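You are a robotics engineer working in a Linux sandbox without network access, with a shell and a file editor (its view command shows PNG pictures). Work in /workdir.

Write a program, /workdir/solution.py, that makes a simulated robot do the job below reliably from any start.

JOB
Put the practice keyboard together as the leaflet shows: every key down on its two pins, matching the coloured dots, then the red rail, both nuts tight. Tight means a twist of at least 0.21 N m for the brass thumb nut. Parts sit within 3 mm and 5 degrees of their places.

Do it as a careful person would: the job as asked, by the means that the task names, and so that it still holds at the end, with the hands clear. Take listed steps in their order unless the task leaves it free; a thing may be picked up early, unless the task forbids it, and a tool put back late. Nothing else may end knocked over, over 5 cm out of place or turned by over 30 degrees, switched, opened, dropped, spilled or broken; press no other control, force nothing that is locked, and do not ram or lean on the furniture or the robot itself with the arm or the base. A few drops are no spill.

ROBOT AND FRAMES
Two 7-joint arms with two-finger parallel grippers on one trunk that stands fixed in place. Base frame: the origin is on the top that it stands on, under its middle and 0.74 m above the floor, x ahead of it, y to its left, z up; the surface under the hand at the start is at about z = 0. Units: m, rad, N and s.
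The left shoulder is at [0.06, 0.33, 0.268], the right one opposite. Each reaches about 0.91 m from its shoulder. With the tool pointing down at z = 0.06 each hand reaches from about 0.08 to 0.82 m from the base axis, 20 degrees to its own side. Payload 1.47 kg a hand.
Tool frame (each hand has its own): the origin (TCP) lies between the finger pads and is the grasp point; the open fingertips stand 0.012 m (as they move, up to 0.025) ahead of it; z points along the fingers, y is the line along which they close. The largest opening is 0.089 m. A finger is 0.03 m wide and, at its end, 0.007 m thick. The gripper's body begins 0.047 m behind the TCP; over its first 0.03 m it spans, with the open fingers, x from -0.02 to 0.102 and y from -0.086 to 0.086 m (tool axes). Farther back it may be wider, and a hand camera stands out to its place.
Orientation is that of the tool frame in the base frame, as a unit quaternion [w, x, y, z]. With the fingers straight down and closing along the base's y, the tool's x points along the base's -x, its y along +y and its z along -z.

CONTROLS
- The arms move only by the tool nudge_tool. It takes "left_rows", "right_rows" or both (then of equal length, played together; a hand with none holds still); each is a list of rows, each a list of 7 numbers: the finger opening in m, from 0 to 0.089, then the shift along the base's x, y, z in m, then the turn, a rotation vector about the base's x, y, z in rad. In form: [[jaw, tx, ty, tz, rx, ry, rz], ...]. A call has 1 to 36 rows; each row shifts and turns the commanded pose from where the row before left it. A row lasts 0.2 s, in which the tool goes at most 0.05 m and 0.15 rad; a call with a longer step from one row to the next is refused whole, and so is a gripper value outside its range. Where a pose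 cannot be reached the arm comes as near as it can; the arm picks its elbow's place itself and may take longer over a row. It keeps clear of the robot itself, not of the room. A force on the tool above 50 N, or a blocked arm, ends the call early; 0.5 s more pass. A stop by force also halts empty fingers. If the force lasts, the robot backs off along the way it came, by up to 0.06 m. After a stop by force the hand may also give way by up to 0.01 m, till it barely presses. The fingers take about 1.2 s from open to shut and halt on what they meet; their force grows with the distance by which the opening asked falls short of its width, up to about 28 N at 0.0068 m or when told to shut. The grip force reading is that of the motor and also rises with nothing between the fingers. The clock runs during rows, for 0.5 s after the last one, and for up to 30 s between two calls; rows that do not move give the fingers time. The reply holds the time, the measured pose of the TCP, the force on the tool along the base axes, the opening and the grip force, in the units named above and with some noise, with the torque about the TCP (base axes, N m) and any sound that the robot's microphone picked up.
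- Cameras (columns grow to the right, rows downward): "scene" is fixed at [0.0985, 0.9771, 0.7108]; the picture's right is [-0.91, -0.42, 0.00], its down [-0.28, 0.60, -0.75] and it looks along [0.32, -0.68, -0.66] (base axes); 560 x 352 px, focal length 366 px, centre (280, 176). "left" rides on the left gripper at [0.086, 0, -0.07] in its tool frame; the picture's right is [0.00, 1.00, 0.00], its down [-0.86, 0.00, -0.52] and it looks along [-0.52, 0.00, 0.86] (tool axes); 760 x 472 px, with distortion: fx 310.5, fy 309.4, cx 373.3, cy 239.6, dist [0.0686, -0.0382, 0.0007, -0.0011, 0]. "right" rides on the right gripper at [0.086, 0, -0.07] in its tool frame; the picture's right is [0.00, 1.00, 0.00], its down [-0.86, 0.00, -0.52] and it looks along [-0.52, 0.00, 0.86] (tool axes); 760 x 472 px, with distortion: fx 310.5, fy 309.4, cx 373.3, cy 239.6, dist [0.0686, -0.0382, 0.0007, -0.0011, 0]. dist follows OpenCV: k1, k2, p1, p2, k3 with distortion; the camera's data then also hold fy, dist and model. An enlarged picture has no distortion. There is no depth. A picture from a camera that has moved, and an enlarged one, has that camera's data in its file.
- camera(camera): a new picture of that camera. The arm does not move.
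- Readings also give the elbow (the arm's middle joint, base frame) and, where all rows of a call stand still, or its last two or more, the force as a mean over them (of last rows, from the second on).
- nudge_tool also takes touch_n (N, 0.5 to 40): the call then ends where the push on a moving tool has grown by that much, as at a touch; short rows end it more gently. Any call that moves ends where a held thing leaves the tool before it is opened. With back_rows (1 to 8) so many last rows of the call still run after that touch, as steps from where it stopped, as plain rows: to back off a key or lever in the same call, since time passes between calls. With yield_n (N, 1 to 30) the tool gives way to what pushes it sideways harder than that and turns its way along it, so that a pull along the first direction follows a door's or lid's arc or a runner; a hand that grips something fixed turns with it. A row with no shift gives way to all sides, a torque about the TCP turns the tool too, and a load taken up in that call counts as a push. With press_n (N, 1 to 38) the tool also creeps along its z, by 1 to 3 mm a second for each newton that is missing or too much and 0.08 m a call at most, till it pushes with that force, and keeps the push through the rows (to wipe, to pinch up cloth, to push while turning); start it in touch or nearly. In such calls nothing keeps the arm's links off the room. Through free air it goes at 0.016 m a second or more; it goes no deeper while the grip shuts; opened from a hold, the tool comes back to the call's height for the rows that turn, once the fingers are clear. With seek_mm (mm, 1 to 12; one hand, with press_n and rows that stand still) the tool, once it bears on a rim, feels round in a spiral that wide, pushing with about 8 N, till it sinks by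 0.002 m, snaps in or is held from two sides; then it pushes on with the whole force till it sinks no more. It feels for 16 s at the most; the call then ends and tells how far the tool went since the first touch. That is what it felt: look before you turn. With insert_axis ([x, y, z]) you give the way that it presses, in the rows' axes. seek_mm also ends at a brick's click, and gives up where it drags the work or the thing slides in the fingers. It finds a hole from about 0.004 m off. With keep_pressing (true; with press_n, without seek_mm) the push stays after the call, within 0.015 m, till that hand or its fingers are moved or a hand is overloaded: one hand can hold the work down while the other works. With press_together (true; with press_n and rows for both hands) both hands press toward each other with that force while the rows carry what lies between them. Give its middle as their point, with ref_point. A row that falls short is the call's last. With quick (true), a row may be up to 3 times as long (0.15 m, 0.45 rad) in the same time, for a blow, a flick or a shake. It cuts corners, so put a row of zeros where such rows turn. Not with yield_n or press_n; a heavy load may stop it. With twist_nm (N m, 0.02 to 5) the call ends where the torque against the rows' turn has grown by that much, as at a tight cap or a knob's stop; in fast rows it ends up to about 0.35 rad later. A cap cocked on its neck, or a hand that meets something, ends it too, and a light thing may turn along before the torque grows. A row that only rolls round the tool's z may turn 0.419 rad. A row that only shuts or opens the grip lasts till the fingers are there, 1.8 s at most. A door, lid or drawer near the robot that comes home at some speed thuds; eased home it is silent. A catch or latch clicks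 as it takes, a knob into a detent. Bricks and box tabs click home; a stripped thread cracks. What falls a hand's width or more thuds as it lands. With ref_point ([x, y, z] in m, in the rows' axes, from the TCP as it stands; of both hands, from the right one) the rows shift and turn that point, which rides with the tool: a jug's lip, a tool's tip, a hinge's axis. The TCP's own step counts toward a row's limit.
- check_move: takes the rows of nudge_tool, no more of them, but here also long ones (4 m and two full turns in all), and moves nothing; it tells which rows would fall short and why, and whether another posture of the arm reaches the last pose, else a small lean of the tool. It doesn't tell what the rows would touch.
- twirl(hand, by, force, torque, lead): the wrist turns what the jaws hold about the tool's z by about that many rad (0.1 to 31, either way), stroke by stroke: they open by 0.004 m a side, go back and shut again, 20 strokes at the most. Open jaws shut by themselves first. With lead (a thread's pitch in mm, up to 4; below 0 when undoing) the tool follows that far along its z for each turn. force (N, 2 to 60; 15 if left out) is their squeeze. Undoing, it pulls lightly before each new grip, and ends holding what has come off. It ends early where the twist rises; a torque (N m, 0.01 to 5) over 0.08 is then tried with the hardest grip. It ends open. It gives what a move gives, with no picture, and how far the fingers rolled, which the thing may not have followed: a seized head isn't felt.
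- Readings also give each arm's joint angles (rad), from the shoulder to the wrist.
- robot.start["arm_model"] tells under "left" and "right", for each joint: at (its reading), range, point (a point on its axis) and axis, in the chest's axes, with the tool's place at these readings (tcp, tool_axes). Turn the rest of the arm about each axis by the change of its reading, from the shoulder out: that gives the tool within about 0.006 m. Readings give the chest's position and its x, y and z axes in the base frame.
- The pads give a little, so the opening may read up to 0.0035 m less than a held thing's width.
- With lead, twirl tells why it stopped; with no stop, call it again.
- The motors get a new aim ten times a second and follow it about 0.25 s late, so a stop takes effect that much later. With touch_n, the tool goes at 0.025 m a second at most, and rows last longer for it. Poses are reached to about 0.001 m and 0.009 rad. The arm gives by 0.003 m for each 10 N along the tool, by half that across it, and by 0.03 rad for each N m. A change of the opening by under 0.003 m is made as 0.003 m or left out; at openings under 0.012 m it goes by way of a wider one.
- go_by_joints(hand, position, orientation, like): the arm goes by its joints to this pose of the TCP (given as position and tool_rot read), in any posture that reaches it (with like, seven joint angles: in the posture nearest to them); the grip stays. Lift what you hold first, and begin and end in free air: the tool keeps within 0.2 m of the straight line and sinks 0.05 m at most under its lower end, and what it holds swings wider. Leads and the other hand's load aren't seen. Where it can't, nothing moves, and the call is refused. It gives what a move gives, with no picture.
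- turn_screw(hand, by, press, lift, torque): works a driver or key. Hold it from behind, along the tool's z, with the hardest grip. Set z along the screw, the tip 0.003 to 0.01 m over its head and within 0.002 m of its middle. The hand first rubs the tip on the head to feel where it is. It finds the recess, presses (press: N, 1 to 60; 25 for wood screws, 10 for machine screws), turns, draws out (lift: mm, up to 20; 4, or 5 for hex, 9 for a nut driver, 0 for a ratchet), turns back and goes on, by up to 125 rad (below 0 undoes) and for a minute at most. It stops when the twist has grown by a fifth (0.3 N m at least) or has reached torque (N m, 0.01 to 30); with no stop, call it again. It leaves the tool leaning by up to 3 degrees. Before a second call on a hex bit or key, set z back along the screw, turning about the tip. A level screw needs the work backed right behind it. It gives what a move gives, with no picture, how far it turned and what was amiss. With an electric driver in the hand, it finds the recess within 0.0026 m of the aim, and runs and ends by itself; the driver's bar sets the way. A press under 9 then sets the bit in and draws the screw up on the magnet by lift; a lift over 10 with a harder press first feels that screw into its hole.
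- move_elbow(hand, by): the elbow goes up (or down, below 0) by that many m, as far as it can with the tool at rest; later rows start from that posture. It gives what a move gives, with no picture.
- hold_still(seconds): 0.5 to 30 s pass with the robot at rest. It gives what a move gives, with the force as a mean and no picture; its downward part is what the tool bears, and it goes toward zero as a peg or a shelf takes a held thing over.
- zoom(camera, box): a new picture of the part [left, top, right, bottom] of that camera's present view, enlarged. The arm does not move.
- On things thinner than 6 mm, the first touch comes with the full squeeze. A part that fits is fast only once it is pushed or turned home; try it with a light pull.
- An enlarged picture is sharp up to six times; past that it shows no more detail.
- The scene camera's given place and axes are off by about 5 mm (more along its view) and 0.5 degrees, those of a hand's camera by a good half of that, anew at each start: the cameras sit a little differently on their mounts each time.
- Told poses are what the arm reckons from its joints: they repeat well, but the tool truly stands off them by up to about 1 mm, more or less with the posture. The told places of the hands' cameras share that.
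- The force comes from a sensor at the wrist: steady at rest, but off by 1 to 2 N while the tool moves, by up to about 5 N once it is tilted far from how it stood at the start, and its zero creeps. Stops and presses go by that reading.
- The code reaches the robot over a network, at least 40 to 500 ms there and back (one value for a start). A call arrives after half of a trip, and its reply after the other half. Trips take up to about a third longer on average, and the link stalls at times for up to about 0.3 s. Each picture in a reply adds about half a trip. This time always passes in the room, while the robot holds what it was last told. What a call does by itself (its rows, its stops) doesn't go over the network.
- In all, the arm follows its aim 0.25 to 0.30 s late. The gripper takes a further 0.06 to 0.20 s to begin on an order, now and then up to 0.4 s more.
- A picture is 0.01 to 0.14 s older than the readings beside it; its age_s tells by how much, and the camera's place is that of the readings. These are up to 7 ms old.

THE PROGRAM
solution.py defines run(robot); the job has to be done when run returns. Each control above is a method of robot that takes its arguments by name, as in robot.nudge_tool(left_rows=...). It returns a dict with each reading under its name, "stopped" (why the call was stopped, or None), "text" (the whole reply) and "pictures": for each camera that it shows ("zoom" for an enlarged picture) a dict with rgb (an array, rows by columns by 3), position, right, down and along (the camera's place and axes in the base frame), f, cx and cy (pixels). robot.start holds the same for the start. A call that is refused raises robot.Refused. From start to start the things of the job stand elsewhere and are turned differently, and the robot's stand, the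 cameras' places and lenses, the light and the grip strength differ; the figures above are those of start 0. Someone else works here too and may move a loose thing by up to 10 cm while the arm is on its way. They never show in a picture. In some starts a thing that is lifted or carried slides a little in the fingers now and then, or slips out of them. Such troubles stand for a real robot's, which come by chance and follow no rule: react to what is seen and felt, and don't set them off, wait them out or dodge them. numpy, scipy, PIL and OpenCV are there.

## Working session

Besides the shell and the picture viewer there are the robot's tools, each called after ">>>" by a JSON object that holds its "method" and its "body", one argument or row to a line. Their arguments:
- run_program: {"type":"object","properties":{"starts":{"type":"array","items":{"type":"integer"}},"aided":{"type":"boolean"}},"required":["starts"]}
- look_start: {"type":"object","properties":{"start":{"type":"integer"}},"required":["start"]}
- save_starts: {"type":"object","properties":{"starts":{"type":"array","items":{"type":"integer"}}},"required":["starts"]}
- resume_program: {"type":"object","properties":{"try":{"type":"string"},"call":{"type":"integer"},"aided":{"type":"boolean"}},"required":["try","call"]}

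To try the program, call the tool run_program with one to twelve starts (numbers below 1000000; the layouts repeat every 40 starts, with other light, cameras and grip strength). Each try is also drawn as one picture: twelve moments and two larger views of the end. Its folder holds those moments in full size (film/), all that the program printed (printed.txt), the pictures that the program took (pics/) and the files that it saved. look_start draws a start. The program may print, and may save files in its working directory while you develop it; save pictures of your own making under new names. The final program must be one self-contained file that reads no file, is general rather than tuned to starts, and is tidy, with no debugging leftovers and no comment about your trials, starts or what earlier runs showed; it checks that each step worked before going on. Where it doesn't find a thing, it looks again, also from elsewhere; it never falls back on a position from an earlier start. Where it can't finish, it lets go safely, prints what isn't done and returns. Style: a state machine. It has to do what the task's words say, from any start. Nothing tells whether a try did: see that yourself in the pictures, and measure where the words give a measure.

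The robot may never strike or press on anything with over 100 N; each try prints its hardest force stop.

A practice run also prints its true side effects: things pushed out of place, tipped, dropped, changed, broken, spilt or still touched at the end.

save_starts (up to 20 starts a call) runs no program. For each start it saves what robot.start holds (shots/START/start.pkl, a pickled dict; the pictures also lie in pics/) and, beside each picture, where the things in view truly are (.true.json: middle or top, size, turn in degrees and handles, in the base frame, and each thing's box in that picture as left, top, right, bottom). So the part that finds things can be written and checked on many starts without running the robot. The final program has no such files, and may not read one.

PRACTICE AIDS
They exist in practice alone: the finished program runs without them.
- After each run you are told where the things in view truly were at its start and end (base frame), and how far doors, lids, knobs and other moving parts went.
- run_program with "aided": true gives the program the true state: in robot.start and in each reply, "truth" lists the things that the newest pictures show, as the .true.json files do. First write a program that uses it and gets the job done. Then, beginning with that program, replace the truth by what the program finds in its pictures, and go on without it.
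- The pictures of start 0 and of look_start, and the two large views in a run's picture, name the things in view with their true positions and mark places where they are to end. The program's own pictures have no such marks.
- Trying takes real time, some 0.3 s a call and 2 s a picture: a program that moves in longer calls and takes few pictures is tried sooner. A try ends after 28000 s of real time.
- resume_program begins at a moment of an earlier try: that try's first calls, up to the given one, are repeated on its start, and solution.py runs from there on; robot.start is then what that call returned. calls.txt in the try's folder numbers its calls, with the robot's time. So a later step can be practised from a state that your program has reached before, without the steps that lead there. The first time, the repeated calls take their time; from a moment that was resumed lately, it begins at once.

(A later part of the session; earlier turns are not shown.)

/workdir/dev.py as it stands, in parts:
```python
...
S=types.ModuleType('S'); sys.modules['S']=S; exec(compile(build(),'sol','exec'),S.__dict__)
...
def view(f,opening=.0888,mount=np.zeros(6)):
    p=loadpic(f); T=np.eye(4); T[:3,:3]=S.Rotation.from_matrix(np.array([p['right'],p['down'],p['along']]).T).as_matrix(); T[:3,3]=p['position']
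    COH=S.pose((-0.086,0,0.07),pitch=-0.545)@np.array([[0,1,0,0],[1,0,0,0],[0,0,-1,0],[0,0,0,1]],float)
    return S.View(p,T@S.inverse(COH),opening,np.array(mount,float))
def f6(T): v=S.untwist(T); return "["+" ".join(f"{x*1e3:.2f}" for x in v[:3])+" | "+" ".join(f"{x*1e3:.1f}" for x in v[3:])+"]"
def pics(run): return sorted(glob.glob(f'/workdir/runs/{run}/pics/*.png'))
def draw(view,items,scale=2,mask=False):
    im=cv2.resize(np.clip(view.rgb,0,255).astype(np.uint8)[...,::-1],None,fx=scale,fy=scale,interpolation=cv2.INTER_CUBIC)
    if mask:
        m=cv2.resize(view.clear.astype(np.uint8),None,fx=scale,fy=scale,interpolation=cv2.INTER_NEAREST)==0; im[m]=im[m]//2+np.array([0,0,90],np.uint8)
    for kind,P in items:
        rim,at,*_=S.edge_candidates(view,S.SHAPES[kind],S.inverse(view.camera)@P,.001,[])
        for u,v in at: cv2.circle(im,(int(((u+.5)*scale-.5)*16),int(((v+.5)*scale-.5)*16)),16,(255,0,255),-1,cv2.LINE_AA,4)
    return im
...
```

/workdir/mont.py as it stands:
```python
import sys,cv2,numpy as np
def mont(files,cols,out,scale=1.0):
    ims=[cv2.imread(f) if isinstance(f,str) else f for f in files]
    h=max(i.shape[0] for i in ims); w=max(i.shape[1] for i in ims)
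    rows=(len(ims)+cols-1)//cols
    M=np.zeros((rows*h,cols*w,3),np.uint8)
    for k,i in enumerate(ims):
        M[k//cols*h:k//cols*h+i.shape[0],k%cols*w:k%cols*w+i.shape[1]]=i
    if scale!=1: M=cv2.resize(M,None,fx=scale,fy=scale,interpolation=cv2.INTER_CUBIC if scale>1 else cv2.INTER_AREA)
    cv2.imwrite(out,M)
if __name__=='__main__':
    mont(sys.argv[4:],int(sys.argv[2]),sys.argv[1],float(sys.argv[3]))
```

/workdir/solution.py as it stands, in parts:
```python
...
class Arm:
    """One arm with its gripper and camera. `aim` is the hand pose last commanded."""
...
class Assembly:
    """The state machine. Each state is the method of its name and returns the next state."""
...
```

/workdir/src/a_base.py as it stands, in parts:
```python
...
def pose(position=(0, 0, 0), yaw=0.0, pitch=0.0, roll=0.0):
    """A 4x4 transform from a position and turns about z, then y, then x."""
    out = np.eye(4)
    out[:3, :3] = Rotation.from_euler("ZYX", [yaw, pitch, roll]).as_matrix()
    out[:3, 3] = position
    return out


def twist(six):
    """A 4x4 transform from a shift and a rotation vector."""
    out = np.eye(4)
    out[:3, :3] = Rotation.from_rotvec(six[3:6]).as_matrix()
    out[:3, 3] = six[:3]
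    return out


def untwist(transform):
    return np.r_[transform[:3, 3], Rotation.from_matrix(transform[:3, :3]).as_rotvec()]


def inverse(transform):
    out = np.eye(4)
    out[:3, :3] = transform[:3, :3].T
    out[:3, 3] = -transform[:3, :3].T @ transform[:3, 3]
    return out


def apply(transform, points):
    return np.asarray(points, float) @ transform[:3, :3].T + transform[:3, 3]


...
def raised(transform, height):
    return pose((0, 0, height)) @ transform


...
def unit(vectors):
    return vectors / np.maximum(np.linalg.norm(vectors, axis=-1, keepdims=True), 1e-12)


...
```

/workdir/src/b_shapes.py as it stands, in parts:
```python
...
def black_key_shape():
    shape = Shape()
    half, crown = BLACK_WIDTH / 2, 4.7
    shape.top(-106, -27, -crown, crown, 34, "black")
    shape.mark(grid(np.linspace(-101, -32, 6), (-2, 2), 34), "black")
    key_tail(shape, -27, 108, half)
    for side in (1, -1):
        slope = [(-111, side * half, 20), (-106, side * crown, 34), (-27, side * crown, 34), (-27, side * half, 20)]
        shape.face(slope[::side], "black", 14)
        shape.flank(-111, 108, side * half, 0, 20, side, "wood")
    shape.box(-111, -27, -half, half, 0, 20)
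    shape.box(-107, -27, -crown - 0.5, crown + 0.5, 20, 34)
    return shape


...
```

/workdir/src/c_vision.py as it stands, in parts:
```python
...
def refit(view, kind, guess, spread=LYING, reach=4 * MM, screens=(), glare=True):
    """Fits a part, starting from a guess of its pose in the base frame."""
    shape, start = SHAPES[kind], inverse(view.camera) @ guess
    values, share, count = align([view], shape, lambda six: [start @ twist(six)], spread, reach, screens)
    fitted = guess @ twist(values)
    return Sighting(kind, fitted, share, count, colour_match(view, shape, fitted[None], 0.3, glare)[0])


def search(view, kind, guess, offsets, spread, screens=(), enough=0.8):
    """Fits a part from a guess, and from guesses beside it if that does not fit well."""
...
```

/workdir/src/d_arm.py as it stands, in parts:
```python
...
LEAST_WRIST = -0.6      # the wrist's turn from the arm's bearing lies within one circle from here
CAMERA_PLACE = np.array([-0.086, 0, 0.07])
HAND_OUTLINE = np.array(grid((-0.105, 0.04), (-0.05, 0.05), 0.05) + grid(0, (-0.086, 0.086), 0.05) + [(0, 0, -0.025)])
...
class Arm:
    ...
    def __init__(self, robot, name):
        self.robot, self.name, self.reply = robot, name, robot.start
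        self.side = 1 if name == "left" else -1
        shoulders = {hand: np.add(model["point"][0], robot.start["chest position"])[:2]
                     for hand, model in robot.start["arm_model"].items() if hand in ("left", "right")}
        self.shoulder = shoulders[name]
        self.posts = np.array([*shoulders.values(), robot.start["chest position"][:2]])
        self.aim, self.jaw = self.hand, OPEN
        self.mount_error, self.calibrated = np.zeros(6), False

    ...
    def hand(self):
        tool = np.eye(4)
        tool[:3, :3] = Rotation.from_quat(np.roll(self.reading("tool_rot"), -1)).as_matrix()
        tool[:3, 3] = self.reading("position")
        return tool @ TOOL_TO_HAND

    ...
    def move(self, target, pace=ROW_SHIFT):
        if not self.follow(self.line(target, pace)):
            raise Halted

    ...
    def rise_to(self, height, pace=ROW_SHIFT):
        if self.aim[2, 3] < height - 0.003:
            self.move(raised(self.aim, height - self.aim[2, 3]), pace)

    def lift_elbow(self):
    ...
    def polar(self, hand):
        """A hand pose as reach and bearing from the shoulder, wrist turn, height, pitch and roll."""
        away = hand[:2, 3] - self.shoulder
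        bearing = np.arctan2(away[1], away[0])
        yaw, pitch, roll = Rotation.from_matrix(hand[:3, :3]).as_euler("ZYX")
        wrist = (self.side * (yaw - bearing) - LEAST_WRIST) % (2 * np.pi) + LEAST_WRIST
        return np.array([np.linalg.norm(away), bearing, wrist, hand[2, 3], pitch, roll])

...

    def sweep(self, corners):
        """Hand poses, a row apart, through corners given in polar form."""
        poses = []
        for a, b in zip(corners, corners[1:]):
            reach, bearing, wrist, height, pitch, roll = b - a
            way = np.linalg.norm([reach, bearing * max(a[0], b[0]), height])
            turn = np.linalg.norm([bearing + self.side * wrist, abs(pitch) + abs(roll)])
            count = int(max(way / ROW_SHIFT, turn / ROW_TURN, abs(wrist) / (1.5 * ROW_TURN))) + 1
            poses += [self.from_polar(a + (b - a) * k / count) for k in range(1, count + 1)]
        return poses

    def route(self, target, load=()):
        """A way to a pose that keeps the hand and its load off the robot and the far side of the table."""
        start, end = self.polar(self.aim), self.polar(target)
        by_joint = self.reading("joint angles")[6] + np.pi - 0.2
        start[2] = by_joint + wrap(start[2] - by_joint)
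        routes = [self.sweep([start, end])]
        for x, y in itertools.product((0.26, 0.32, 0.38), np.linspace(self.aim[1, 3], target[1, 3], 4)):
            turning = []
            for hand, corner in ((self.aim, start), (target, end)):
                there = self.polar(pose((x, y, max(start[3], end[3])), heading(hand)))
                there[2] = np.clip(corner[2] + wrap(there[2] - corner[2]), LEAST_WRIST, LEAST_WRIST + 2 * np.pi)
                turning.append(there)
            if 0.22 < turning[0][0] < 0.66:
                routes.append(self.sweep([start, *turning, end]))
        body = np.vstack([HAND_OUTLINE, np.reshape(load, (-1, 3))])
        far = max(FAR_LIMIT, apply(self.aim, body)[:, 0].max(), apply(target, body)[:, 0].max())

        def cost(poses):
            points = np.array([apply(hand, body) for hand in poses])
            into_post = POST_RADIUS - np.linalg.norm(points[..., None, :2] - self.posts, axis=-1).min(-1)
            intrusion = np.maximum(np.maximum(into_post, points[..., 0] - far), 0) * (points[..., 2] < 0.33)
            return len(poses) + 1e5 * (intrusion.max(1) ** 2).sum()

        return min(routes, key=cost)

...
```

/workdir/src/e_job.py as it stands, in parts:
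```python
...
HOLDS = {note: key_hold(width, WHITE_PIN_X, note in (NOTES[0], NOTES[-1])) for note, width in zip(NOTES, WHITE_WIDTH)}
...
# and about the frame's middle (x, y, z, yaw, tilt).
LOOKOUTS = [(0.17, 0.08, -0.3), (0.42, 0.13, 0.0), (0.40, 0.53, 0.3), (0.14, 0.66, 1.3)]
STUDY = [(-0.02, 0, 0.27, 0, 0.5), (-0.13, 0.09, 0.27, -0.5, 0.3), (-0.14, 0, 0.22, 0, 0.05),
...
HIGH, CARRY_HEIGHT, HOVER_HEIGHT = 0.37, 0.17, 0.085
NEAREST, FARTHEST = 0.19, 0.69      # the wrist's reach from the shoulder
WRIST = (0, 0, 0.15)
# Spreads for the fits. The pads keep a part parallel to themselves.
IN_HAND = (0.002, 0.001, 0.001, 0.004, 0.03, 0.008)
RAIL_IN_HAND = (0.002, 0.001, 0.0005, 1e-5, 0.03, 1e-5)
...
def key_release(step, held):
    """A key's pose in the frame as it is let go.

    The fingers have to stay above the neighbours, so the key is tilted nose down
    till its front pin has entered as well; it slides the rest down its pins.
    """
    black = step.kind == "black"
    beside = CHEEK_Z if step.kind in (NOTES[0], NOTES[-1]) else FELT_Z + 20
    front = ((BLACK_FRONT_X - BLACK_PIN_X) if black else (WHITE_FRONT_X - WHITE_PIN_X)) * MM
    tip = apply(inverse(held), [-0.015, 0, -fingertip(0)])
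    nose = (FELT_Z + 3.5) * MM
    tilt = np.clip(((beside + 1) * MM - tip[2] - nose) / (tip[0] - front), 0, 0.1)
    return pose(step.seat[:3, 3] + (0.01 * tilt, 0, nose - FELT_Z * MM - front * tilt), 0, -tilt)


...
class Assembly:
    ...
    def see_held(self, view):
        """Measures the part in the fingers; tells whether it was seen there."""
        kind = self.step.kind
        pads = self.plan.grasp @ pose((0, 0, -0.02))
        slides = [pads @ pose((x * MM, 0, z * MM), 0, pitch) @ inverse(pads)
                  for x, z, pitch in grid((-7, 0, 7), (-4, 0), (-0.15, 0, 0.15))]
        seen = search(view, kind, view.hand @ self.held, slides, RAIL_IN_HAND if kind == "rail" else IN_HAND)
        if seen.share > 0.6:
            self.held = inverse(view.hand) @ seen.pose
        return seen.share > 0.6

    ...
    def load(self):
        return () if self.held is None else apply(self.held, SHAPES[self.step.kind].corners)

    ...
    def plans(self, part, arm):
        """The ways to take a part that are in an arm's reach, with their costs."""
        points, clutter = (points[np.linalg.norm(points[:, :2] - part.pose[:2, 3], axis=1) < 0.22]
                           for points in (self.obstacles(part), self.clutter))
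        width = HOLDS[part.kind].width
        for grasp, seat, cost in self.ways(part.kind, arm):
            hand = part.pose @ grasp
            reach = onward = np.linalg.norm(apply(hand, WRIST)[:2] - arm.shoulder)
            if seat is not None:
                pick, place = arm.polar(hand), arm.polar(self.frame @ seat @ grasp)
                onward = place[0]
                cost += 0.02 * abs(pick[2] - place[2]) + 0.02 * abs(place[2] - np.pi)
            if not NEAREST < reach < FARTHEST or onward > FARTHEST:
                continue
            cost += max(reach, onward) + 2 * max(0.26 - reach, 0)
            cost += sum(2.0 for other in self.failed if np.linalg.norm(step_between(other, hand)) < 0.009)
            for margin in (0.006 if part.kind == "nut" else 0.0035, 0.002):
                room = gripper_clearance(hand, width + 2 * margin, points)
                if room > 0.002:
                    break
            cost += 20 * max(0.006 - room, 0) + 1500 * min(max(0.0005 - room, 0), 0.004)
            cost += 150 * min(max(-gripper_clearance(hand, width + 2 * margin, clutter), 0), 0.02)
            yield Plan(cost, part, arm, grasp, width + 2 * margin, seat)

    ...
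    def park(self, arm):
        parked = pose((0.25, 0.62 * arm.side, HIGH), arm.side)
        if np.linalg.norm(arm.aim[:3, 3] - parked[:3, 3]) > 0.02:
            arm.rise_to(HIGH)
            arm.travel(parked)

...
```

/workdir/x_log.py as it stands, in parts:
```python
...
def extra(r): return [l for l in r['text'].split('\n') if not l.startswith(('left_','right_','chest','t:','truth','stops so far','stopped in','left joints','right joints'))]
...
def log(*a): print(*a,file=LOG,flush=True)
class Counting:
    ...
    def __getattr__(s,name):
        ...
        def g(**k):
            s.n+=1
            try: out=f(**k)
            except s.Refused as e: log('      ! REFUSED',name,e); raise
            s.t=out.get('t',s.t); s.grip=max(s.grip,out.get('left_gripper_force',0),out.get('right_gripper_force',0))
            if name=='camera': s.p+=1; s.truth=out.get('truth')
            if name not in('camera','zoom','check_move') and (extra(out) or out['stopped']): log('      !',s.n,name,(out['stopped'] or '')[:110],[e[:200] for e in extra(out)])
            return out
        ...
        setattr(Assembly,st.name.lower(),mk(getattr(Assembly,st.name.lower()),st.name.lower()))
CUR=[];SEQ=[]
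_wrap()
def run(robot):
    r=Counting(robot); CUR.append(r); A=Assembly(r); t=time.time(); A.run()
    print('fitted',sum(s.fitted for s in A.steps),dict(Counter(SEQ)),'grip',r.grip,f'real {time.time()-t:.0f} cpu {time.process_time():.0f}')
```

View /workdir/v/a.png

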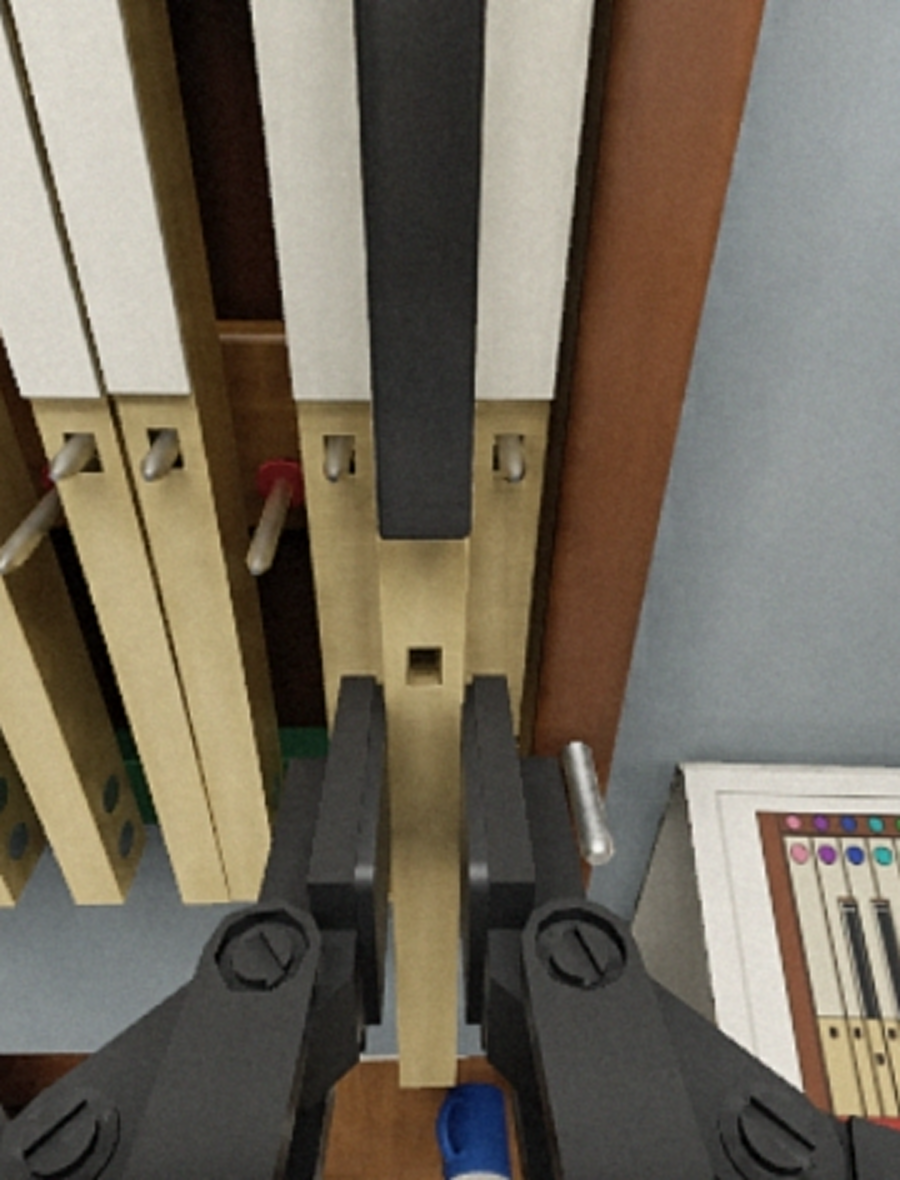

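```bash
cd /workdir && cat > t8.py <<'EOF'
from dev import *
from mont import mont
import re
MM=1e-3
def cases(run):
    L=open(f'runs/{run}/log.txt').read().split('\n'); P=pics(run)
    m=[np.array(re.search(r'\[(.*?)\]',l).group(1).split(),float)*1e-3 for l in L if 'mount' in l]
    mount={'right':m[0],'left':m[1]}; out=[]; grasp=None; st=None; first=False
    for l in L:
        if l and l[0]!=' ': st=l.split()[0]
        if st=='grasp': first=True
        g=re.search(r'plan \w+ cost .* grasp \[(.*?)\|',l)
        if g: grasp=np.array(g.group(1).split(),float)*1e-3
        g=re.match(r'\s+p(\d+) search (.+?) \[',l)
        if g and st in('carry','lower') and g.group(2) not in('dots','frame'):
            f=P[int(g.group(1))]; out.append((int(g.group(1)),st,g.group(2),f,mount[f.split('_')[-1][:-4]],grasp,first))
            if st=='lower': first=False
    return out
if __name__=='__main__':
  for run in sys.argv[1:]:
    for i,st,kind,f,m,g,first in cases(run):
        if not first: continue
        v=view(f,S.HOLDS[kind].width,m); nom=v.hand@S.pose(-g)
        s=S.refit(v,kind,nom,S.IN_HAND)
        print(i,st,f[-9:-4],kind,f6(S.inverse(nom)@s.pose),f'{s.share:.2f} {s.count}')
EOF
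python3 t8.py 024_start3 024_start6 | grep -E 'black| [BG] '
python3 - <<'EOF'
import pickle,numpy as np
s=pickle.load(open('/workdir/shots/0/start.pkl','rb'))
m=s['arm_model']['left']; np.set_printoptions(precision=4,suppress=True)
for k,v in m.items(): print(k,np.array(v))
EOF
```

```text
71 carry _left G [-0.31 0.21 0.18 | -0.1 -0.6 0.4] 0.99 69
72 lower _left G [-0.13 0.20 0.12 | -0.1 -7.7 0.1] 0.94 69
83 carry _left B [0.54 0.21 0.50 | -0.0 -3.5 -0.5] 1.00 68
84 lower _left B [0.68 0.20 0.45 | 0.1 -9.0 -0.4] 0.91 67
105 carry _left black [-0.32 0.35 0.88 | -2.9 -1.9 -3.0] 0.97 67
106 lower _left black [-0.22 0.40 0.64 | -2.5 -3.5 -2.7] 0.96 67
120 carry _left black [-0.18 0.41 0.89 | -2.7 -3.4 -2.1] 0.98 65
121 lower _left black [-0.19 0.39 0.84 | -2.3 -4.5 -2.7] 0.94 67
141 carry _left black [-0.55 0.31 0.54 | -1.9 -1.0 -2.4] 1.00 66
142 lower _left black [-0.62 0.36 0.48 | -1.5 -1.0 -2.3] 0.93 67
147 carry right black [-1.08 0.15 0.96 | 1.4 -2.1 -1.4] 0.95 63
148 lower right black [-0.75 -0.03 0.63 | -1.3 -5.2 -0.9] 0.95 63
61 carry _left G [1.50 0.06 0.12 | 0.3 -0.5 2.2] 0.92 74
62 lower _left G [1.41 0.08 0.20 | -0.1 -1.6 1.8] 0.95 74
76 carry _left B [1.75 0.11 -0.11 | 0.1 -1.2 1.8] 0.99 74
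77 lower _left B [1.67 0.07 0.03 | 0.0 -0.7 0.7] 0.93 74
88 carry _left black [0.24 0.13 0.48 | -0.2 -0.4 -0.3] 0.94 67
89 lower _left black [0.12 0.18 0.58 | -0.2 1.6 -0.0] 0.94 68
94 carry _left black [1.29 0.16 1.03 | 0.2 1.4 1.9] 0.96 69
95 lower _left black [1.29 0.06 1.05 | 0.6 2.6 1.5] 0.91 68
115 carry _left black [0.71 0.09 0.76 | 0.3 4.5 0.3] 0.96 67
116 lower _left black [0.62 0.10 0.72 | 0.2 5.8 0.4] 0.91 67
at [ 1.2976 -0.5899 -1.0055  2.192  -0.5058  1.3266 -2.6297]
range [[-3.0543  3.0543]
 [-2.0246  2.0595]
 [-3.0543  3.0543]
 [-0.0524  3.1591]
 [-3.0543  3.0543]
 [-1.6581  3.1067]
 [-3.0543  3.0543]]
point [[0.06   0.33   0.    ]
 [0.06   0.33   0.    ]
 [0.016  0.487  0.2435]
 [0.065  0.4764 0.2592]
 [0.3875 0.3384 0.2423]
 [0.3875 0.3384 0.2423]
 [0.4538 0.3012 0.1454]]
axis [[ 0.      0.     -1.    ]
 [ 0.9629  0.2697  0.    ]
 [ 0.15   -0.5357 -0.831 ]
 [ 0.3266  0.8202 -0.4698]
 [-0.8462  0.4751  0.2413]
 [ 0.4897  0.8719  0.0005]
 [-0.0006 -0.0002  1.    ]]
slides [False False False False False False False]
tcp [ 0.4539  0.3012 -0.0044]
tool_axes [[-1.     -0.0001 -0.0006]
 [-0.0001  1.      0.0002]
 [ 0.0006  0.0002 -1.    ]]
```

```bash
cd /workdir && cat >> t8.py <<'EOF'
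EOF
cat > t10.py <<'EOF'
from t8 import *
C=cases('024_start3')
ims=[]
for i,st,kind,f,m,g,first in C:
    if i in (105,106):
        v=view(f,S.HOLDS[kind].width,m); nom=v.hand@S.pose(-g); P=nom
        for k in range(4): P=S.refit(v,kind,P,S.IN_HAND).pose; print(i,f6(S.inverse(nom)@P))
        im=draw(v,[(kind,P)],4); ims.append(im[:1800,1330:1750])
cv2.imwrite('v/a.png',np.hstack([ims[0][:900],ims[0][900:],ims[1][:900],ims[1][900:]]))
EOF
python3 t10.py
```

```text
105 [-0.32 0.35 0.88 | -2.9 -1.9 -3.0]
105 [-0.79 0.30 1.46 | -5.3 1.3 -2.8]
105 [-1.10 0.24 1.87 | -7.6 3.8 -2.6]
105 [-1.30 0.19 2.13 | -9.6 5.2 -2.3]
106 [-0.22 0.40 0.64 | -2.5 -3.5 -2.7]
106 [-0.54 0.36 1.07 | -4.5 -1.1 -2.6]
106 [-0.79 0.32 1.38 | -6.3 0.8 -2.5]
106 [-0.97 0.27 1.60 | -8.0 2.1 -2.3]
```

View /workdir/v/a.png

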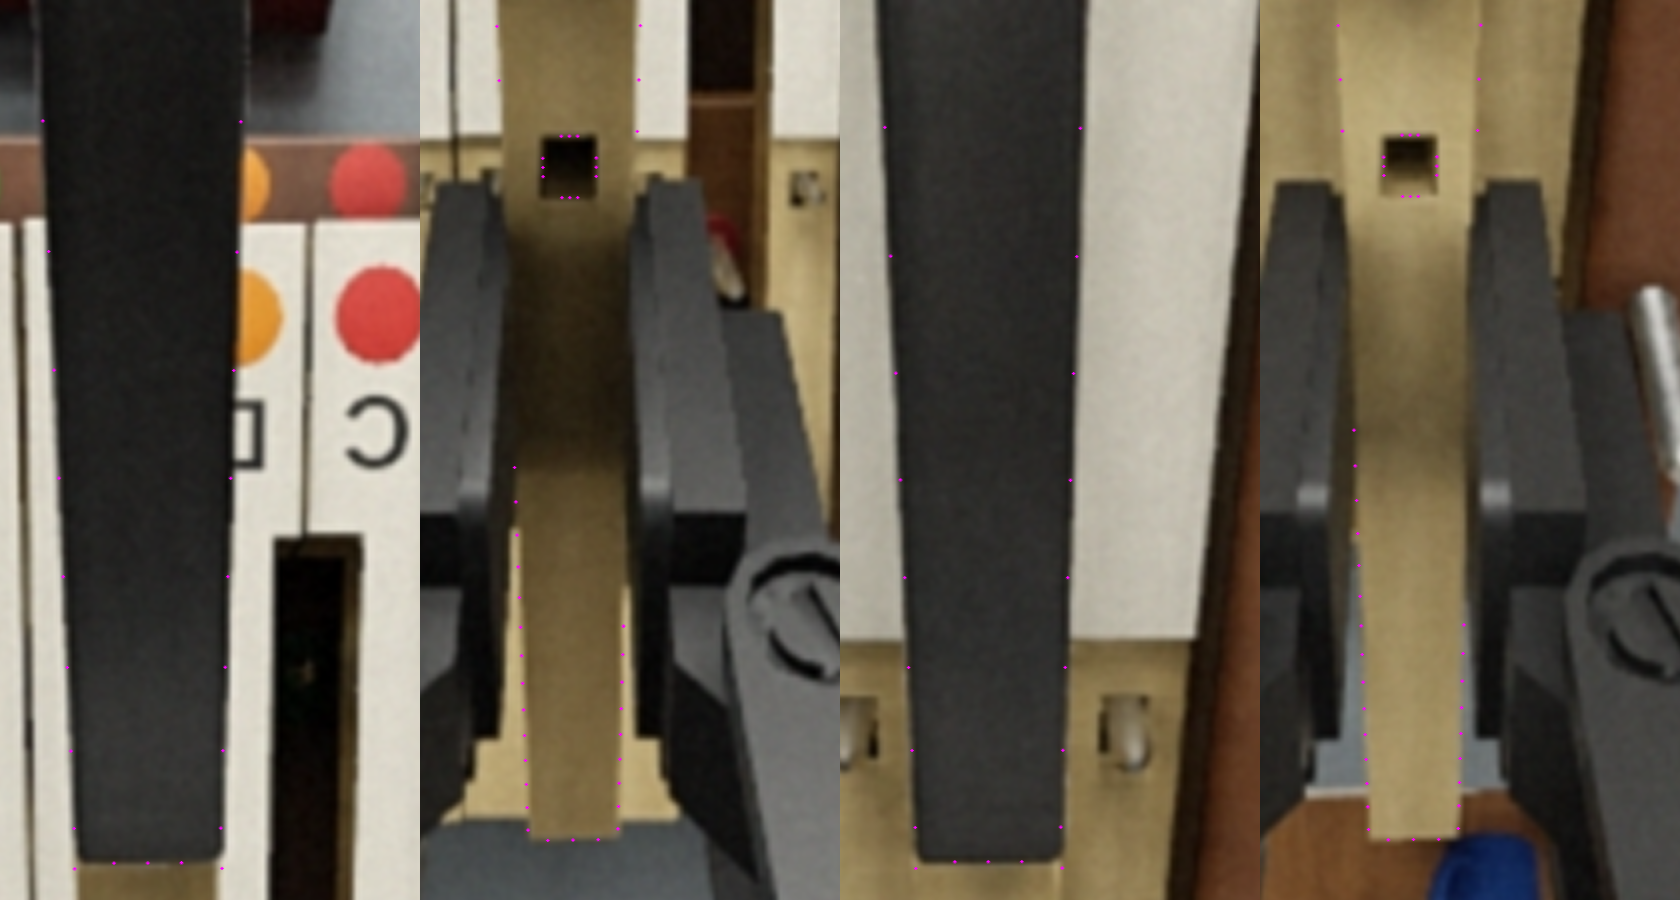

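```bash
cd /workdir && cat > t10.py <<'EOF'
from t8 import *
C=[c for r in('024_start0','024_start3','024_start6') for c in cases(r) if c[6]]
V=[view(c[3],S.HOLDS[c[2]].width,c[4]) for c in C]
src=open('src/b_shapes.py').read()
def conv(v,kind,g):
    nom=v.hand@S.pose(-g); P=nom
    for k in range(4):
        P=S.refit(v,kind,P,(0.002,0.001,0.002,1e-5,0.03,0.008)).pose
    return S.untwist(S.inverse(nom)@P)*1e3
np.set_printoptions(precision=2,suppress=True)
for run in('start0','start3','start6'):
  for arm in('left','right'):
    R=[conv(v,c[2],c[5]) for c,v in zip(C,V) if c[2]!='black' and run in c[3] and arm in c[3]]
    if R: print(run,arm,len(R),np.mean(R,0),np.std(R,0))
for crown in(4.7,4.9,5.0,5.1):
    exec(src.replace('BLACK_WIDTH / 2, 4.7',f'BLACK_WIDTH / 2, {crown}'),S.__dict__)
    for run in('start3','start6'):
      for arm in('left','right'):
        R=[conv(v,c[2],c[5]) for c,v in zip(C,V) if c[2]=='black' and run in c[3] and arm in c[3]]
        if R: print(crown,run,arm,len(R),np.mean(R,0),np.std(R,0))
EOF
python3 t10.py
```

```text
start0 left 6 [-0.88  0.11  0.61  0.    1.64 -0.46] [0.3  0.05 0.6  0.   3.37 0.8 ]
start0 right 6 [ 0.08  0.26  0.6   0.    1.7  -1.88] [0.54 0.05 0.52 0.   5.56 0.59]
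start3 left 8 [-0.18  0.19  0.61  0.   -1.71  0.14] [0.31 0.03 0.37 0.   4.4  0.54]
start3 right 8 [-0.43 -0.    0.43  0.   -2.68  0.29] [0.66 0.05 0.98 0.   5.38 0.75]
start6 left 12 [ 1.69  0.08 -0.65  0.   -1.49  1.41] [0.48 0.02 0.72 0.   3.78 1.03]
start6 right 4 [ 0.22  0.28  0.5  -0.   -1.33  1.85] [0.5  0.05 1.16 0.   7.02 0.79]
4.7 start3 left 6 [-1.52  0.45  2.21  0.01  6.46 -2.97] [0.15 0.04 0.42 0.   1.31 0.32]
4.7 start3 right 2 [-2.18  0.14  2.3   0.    5.84 -1.67] [0.48 0.07 0.56 0.   3.97 0.29]
4.7 start6 left 6 [-0.59  0.08  2.24 -0.   11.    0.82] [0.24 0.05 0.57 0.   3.49 0.82]
4.9 start3 left 6 [-0.51  0.43  1.01  0.    0.17 -2.87] [0.14 0.04 0.39 0.   1.14 0.35]
4.9 start3 right 2 [-0.98  0.07  0.95  0.   -2.01 -1.26] [0.51 0.08 0.61 0.   4.42 0.35]
4.9 start6 left 6 [ 0.8   0.12  0.77 -0.    3.34  0.7 ] [0.25 0.05 0.5  0.   2.98 0.87]
5.0 start3 left 6 [-0.05  0.43  0.47  0.   -2.84 -2.82] [0.11 0.05 0.38 0.   1.06 0.37]
5.0 start3 right 2 [-0.48  0.04  0.42  0.   -4.93 -1.11] [0.54 0.08 0.63 0.   4.29 0.29]
5.0 start6 left 6 [ 1.53  0.13  0.01  0.   -0.67  0.64] [0.2  0.05 0.55 0.   2.93 0.86]
5.1 start3 left 6 [ 0.38  0.42 -0.03 -0.   -5.5  -2.8 ] [0.11 0.05 0.43 0.   0.84 0.4 ]
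5.1 start3 right 2 [ 0.18 -0.   -0.34 -0.   -9.23 -0.78] [0.48 0.08 0.56 0.   4.16 0.19]
5.1 start6 left 6 [ 2.15  0.15 -0.64  0.   -4.15  0.59] [0.27 0.05 0.56 0.   2.57 0.87]
```

```bash
cd /workdir && python3 - <<'EOF'
import re
def sub(f,a,b,n=1):
    s=open(f).read(); assert s.count(a)>=1,(f,a); open(f,'w').write(s.replace(a,b) if n==0 else s.replace(a,b,n))
sub('src/b_shapes.py','BLACK_WIDTH / 2, 4.7','BLACK_WIDTH / 2, 5')
sub('src/b_shapes.py','''        slope = [(-111, side * half, 20), (-106, side * crown, 34), (-27, side * crown, 34), (-27, side * half, 20)]
''','''        slope = [(-111, side * crown, 20), (-106, side * crown, 34), (-27, side * crown, 34), (-27, side * crown, 20)]
''')
sub('src/b_shapes.py','-crown - 0.5, crown + 0.5, 20, 34','-crown, crown, 20, 34')
sub('src/d_arm.py','''        self.shoulder = shoulders[name]
''','''        self.shoulder, self.shoulder_height = shoulders[name], robot.start["chest position"][2]
''')
sub('src/d_arm.py','''            self.move(raised(self.aim, height - self.aim[2, 3]), pace)
''','''            self.move(self.drawn_in(raised(self.aim, height - self.aim[2, 3])), pace)
''')
sub('src/d_arm.py','''    def sweep(self, corners):''','''    def too_far(self, hand):
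        x, y, z = apply(inverse(hand), (*self.shoulder, self.shoulder_height))
        return np.hypot(np.hypot(x, y) - WRIST_OFFSET, z - WRIST_HEIGHT) > ARM_LENGTH

    def drawn_in(self, hand):
        """A hand pose, brought as much nearer to the shoulder as the arm's length demands."""
        inward = pose((*0.004 * unit(self.shoulder - hand[:2, 3]), 0))
        for _ in range(100):
            if not self.too_far(hand):
                break
            hand = inward @ hand
        return hand

    def sweep(self, corners):''')
sub('src/d_arm.py','''        start, end = self.polar(self.aim), self.polar(target)
''','''        target = self.drawn_in(target)
        start, end = self.polar(self.aim), self.polar(target)
''')
sub('src/d_arm.py','''CAMERA_PLACE =''','''ARM_LENGTH, WRIST_HEIGHT, WRIST_OFFSET = 0.632, 0.247, 0.076    # shoulder to wrist; wrist above and beside the TCP
CAMERA_PLACE =''')
J='src/e_job.py'
sub(J,'(0.40, 0.53, 0.3), (0.14, 0.66, 1.3)]','(0.40, 0.53, 0.7), (0.14, 0.66, 1.6)]')
sub(J,'parked = pose((0.25, 0.62 * arm.side, HIGH), arm.side)','parked = pose((0.25, 0.62 * arm.side, HIGH), 1.3 * arm.side)')
sub(J,'NEAREST, FARTHEST = 0.19, 0.69      # the wrist\'s reach from the shoulder','NEAREST = 0.19          # the wrist\'s least reach from the shoulder')
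sub(J,'''            if not NEAREST < reach < FARTHEST or onward > FARTHEST:
                continue
''','''                if arm.too_far(self.frame @ seat @ grasp):
                    continue
            if reach < NEAREST or arm.too_far(hand) or arm.too_far(raised(hand, HOVER_HEIGHT - hand[2, 3])):
                continue
''')
sub(J,'step.seat[:3, 3] + (0.01 * tilt, 0, nose','step.seat[:3, 3] + (0, 0, nose')
sub(J,'''        seen = search(view, kind, view.hand @ self.held, slides, RAIL_IN_HAND if kind == "rail" else IN_HAND)
''','''        slid = twist(untwist(self.plan.grasp @ self.held) * ((0, 1, 1, 1, 0, 0) if False else 1))
        seen = search(view, kind, view.hand @ self.held, slides, RAIL_IN_HAND if kind == "rail" else IN_HAND)
''')
sub(J,'''        slid = twist(untwist(self.plan.grasp @ self.held) * ((0, 1, 1, 1, 0, 0) if False else 1))
''','')
sub(J,'IN_HAND = (0.002, 0.001, 0.001, 0.004, 0.03, 0.008)','IN_HAND = (0.002, 0.001, 0.001, 1e-5, 0.03, 0.008)')
EOF
grep -n "FARTHEST" src/*.py; grep -n "truth" x_log.py; python3 - <<'EOF'
import json,glob
print(json.load(open(glob.glob('/workdir/shots/3/pics/*scene.true.json')[0])).__repr__()[:900])
EOF
```

```text
5:def extra(r): return [l for l in r['text'].split('\n') if not l.startswith(('left_','right_','chest','t:','truth','stops so far','stopped in','left joints','right joints'))]
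9:    def __init__(s,r): s.r=r; s.n=0; s.p=0; s.start=r.start; s.Refused=r.Refused; s.t=0; s.truth=None; s.grip=0
17:            if name=='camera': s.p+=1; s.truth=out.get('truth')
47:                if name=='survey' and self.robot.truth and self.plan: log('    truth',[(t['name'],t['centre'],t['yaw'],t['tilt']) for t in self.robot.truth if t['tilt']])
{'time_s': 0.0, 'things': [{'name': 'key frame', 'centre': [0.36, 0.033, 0.042], 'size': [0.226, 0.3, 0.083], 'yaw': -88.0, 'tilt': 0, 'foot_top_z': [0.0, 0.083], 'box': [256, 111, 361, 227]}, {'name': 'white c key', 'centre': [0.444, -0.266, 0.011], 'size': [0.022, 0.27, 0.022], 'yaw': -93.0, 'tilt': 0, 'foot_top_z': [0.0, 0.022], 'box': [356, 79, 397, 150]}, {'name': 'white d key', 'centre': [0.318, 0.28, 0.011], 'size': [0.022, 0.27, 0.022], 'yaw': -93.0, 'tilt': 0, 'foot_top_z': [0.0, 0.022], 'box': [220, 172, 255, 256]}, {'name': 'white e key', 'centre': [0.34, -0.114, 0.011], 'size': [0.022, 0.27, 0.022], 'yaw': -90.0, 'tilt': 0, 'foot_top_z': [0.0, 0.022], 'box': [329, 120, 372, 196]}, {'name': 'white f key', 'centre': [0.334, -0.315, 0.011], 'size': [0.022, 0.27, 0.022], 'yaw': -91.0, 'tilt': 0, 'foot_top_z': [0.0, 0.022], 'box': [382, 100, 429, 173]}, {'name': 'white g key', 'ce
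```

```bash
cd /workdir && python3 - <<'EOF'
s=open('x_log.py').read()
s=s.replace("if name=='camera': s.p+=1; s.truth=out.get('truth')","""if name=='camera':
                s.p+=1; s.truth=out.get('truth')
                for t in s.truth or []:
                    key=(t['name'],tuple(np.round(np.array(t['centre'])*30)),round(t['tilt']/10))
                    if t['tilt']>=4 and key not in SEEN and CUR[1].held is None and 'leaflet' not in t['name']: SEEN.add(key); log('      ? tilted',s.p+2,t['name'],t['centre'],t['yaw'],t['tilt'])""")
s=s.replace("[e[:200] for e in extra(out)])","[e[:200] for e in extra(out)],np.round(out[CUR[1].arm.name+'_position'],3))")
s=s.replace("(out['stopped'] or '')[:110]","(out['stopped'] or '').split('; the comm')[0][:110]")
s=s.replace("CUR=[];SEQ=[]","CUR=[];SEQ=[];SEEN=set()").replace("A=Assembly(r);","A=Assembly(r); CUR.append(A);")
s='\n'.join(l for l in s.split('\n') if "log('    truth'" not in l)
open('x_log.py','w').write(s)
EOF
python3 dev.py x_log.py && python3 -c "import ast;ast.parse(open('solution.py').read())"
```

```text
(no output)
```

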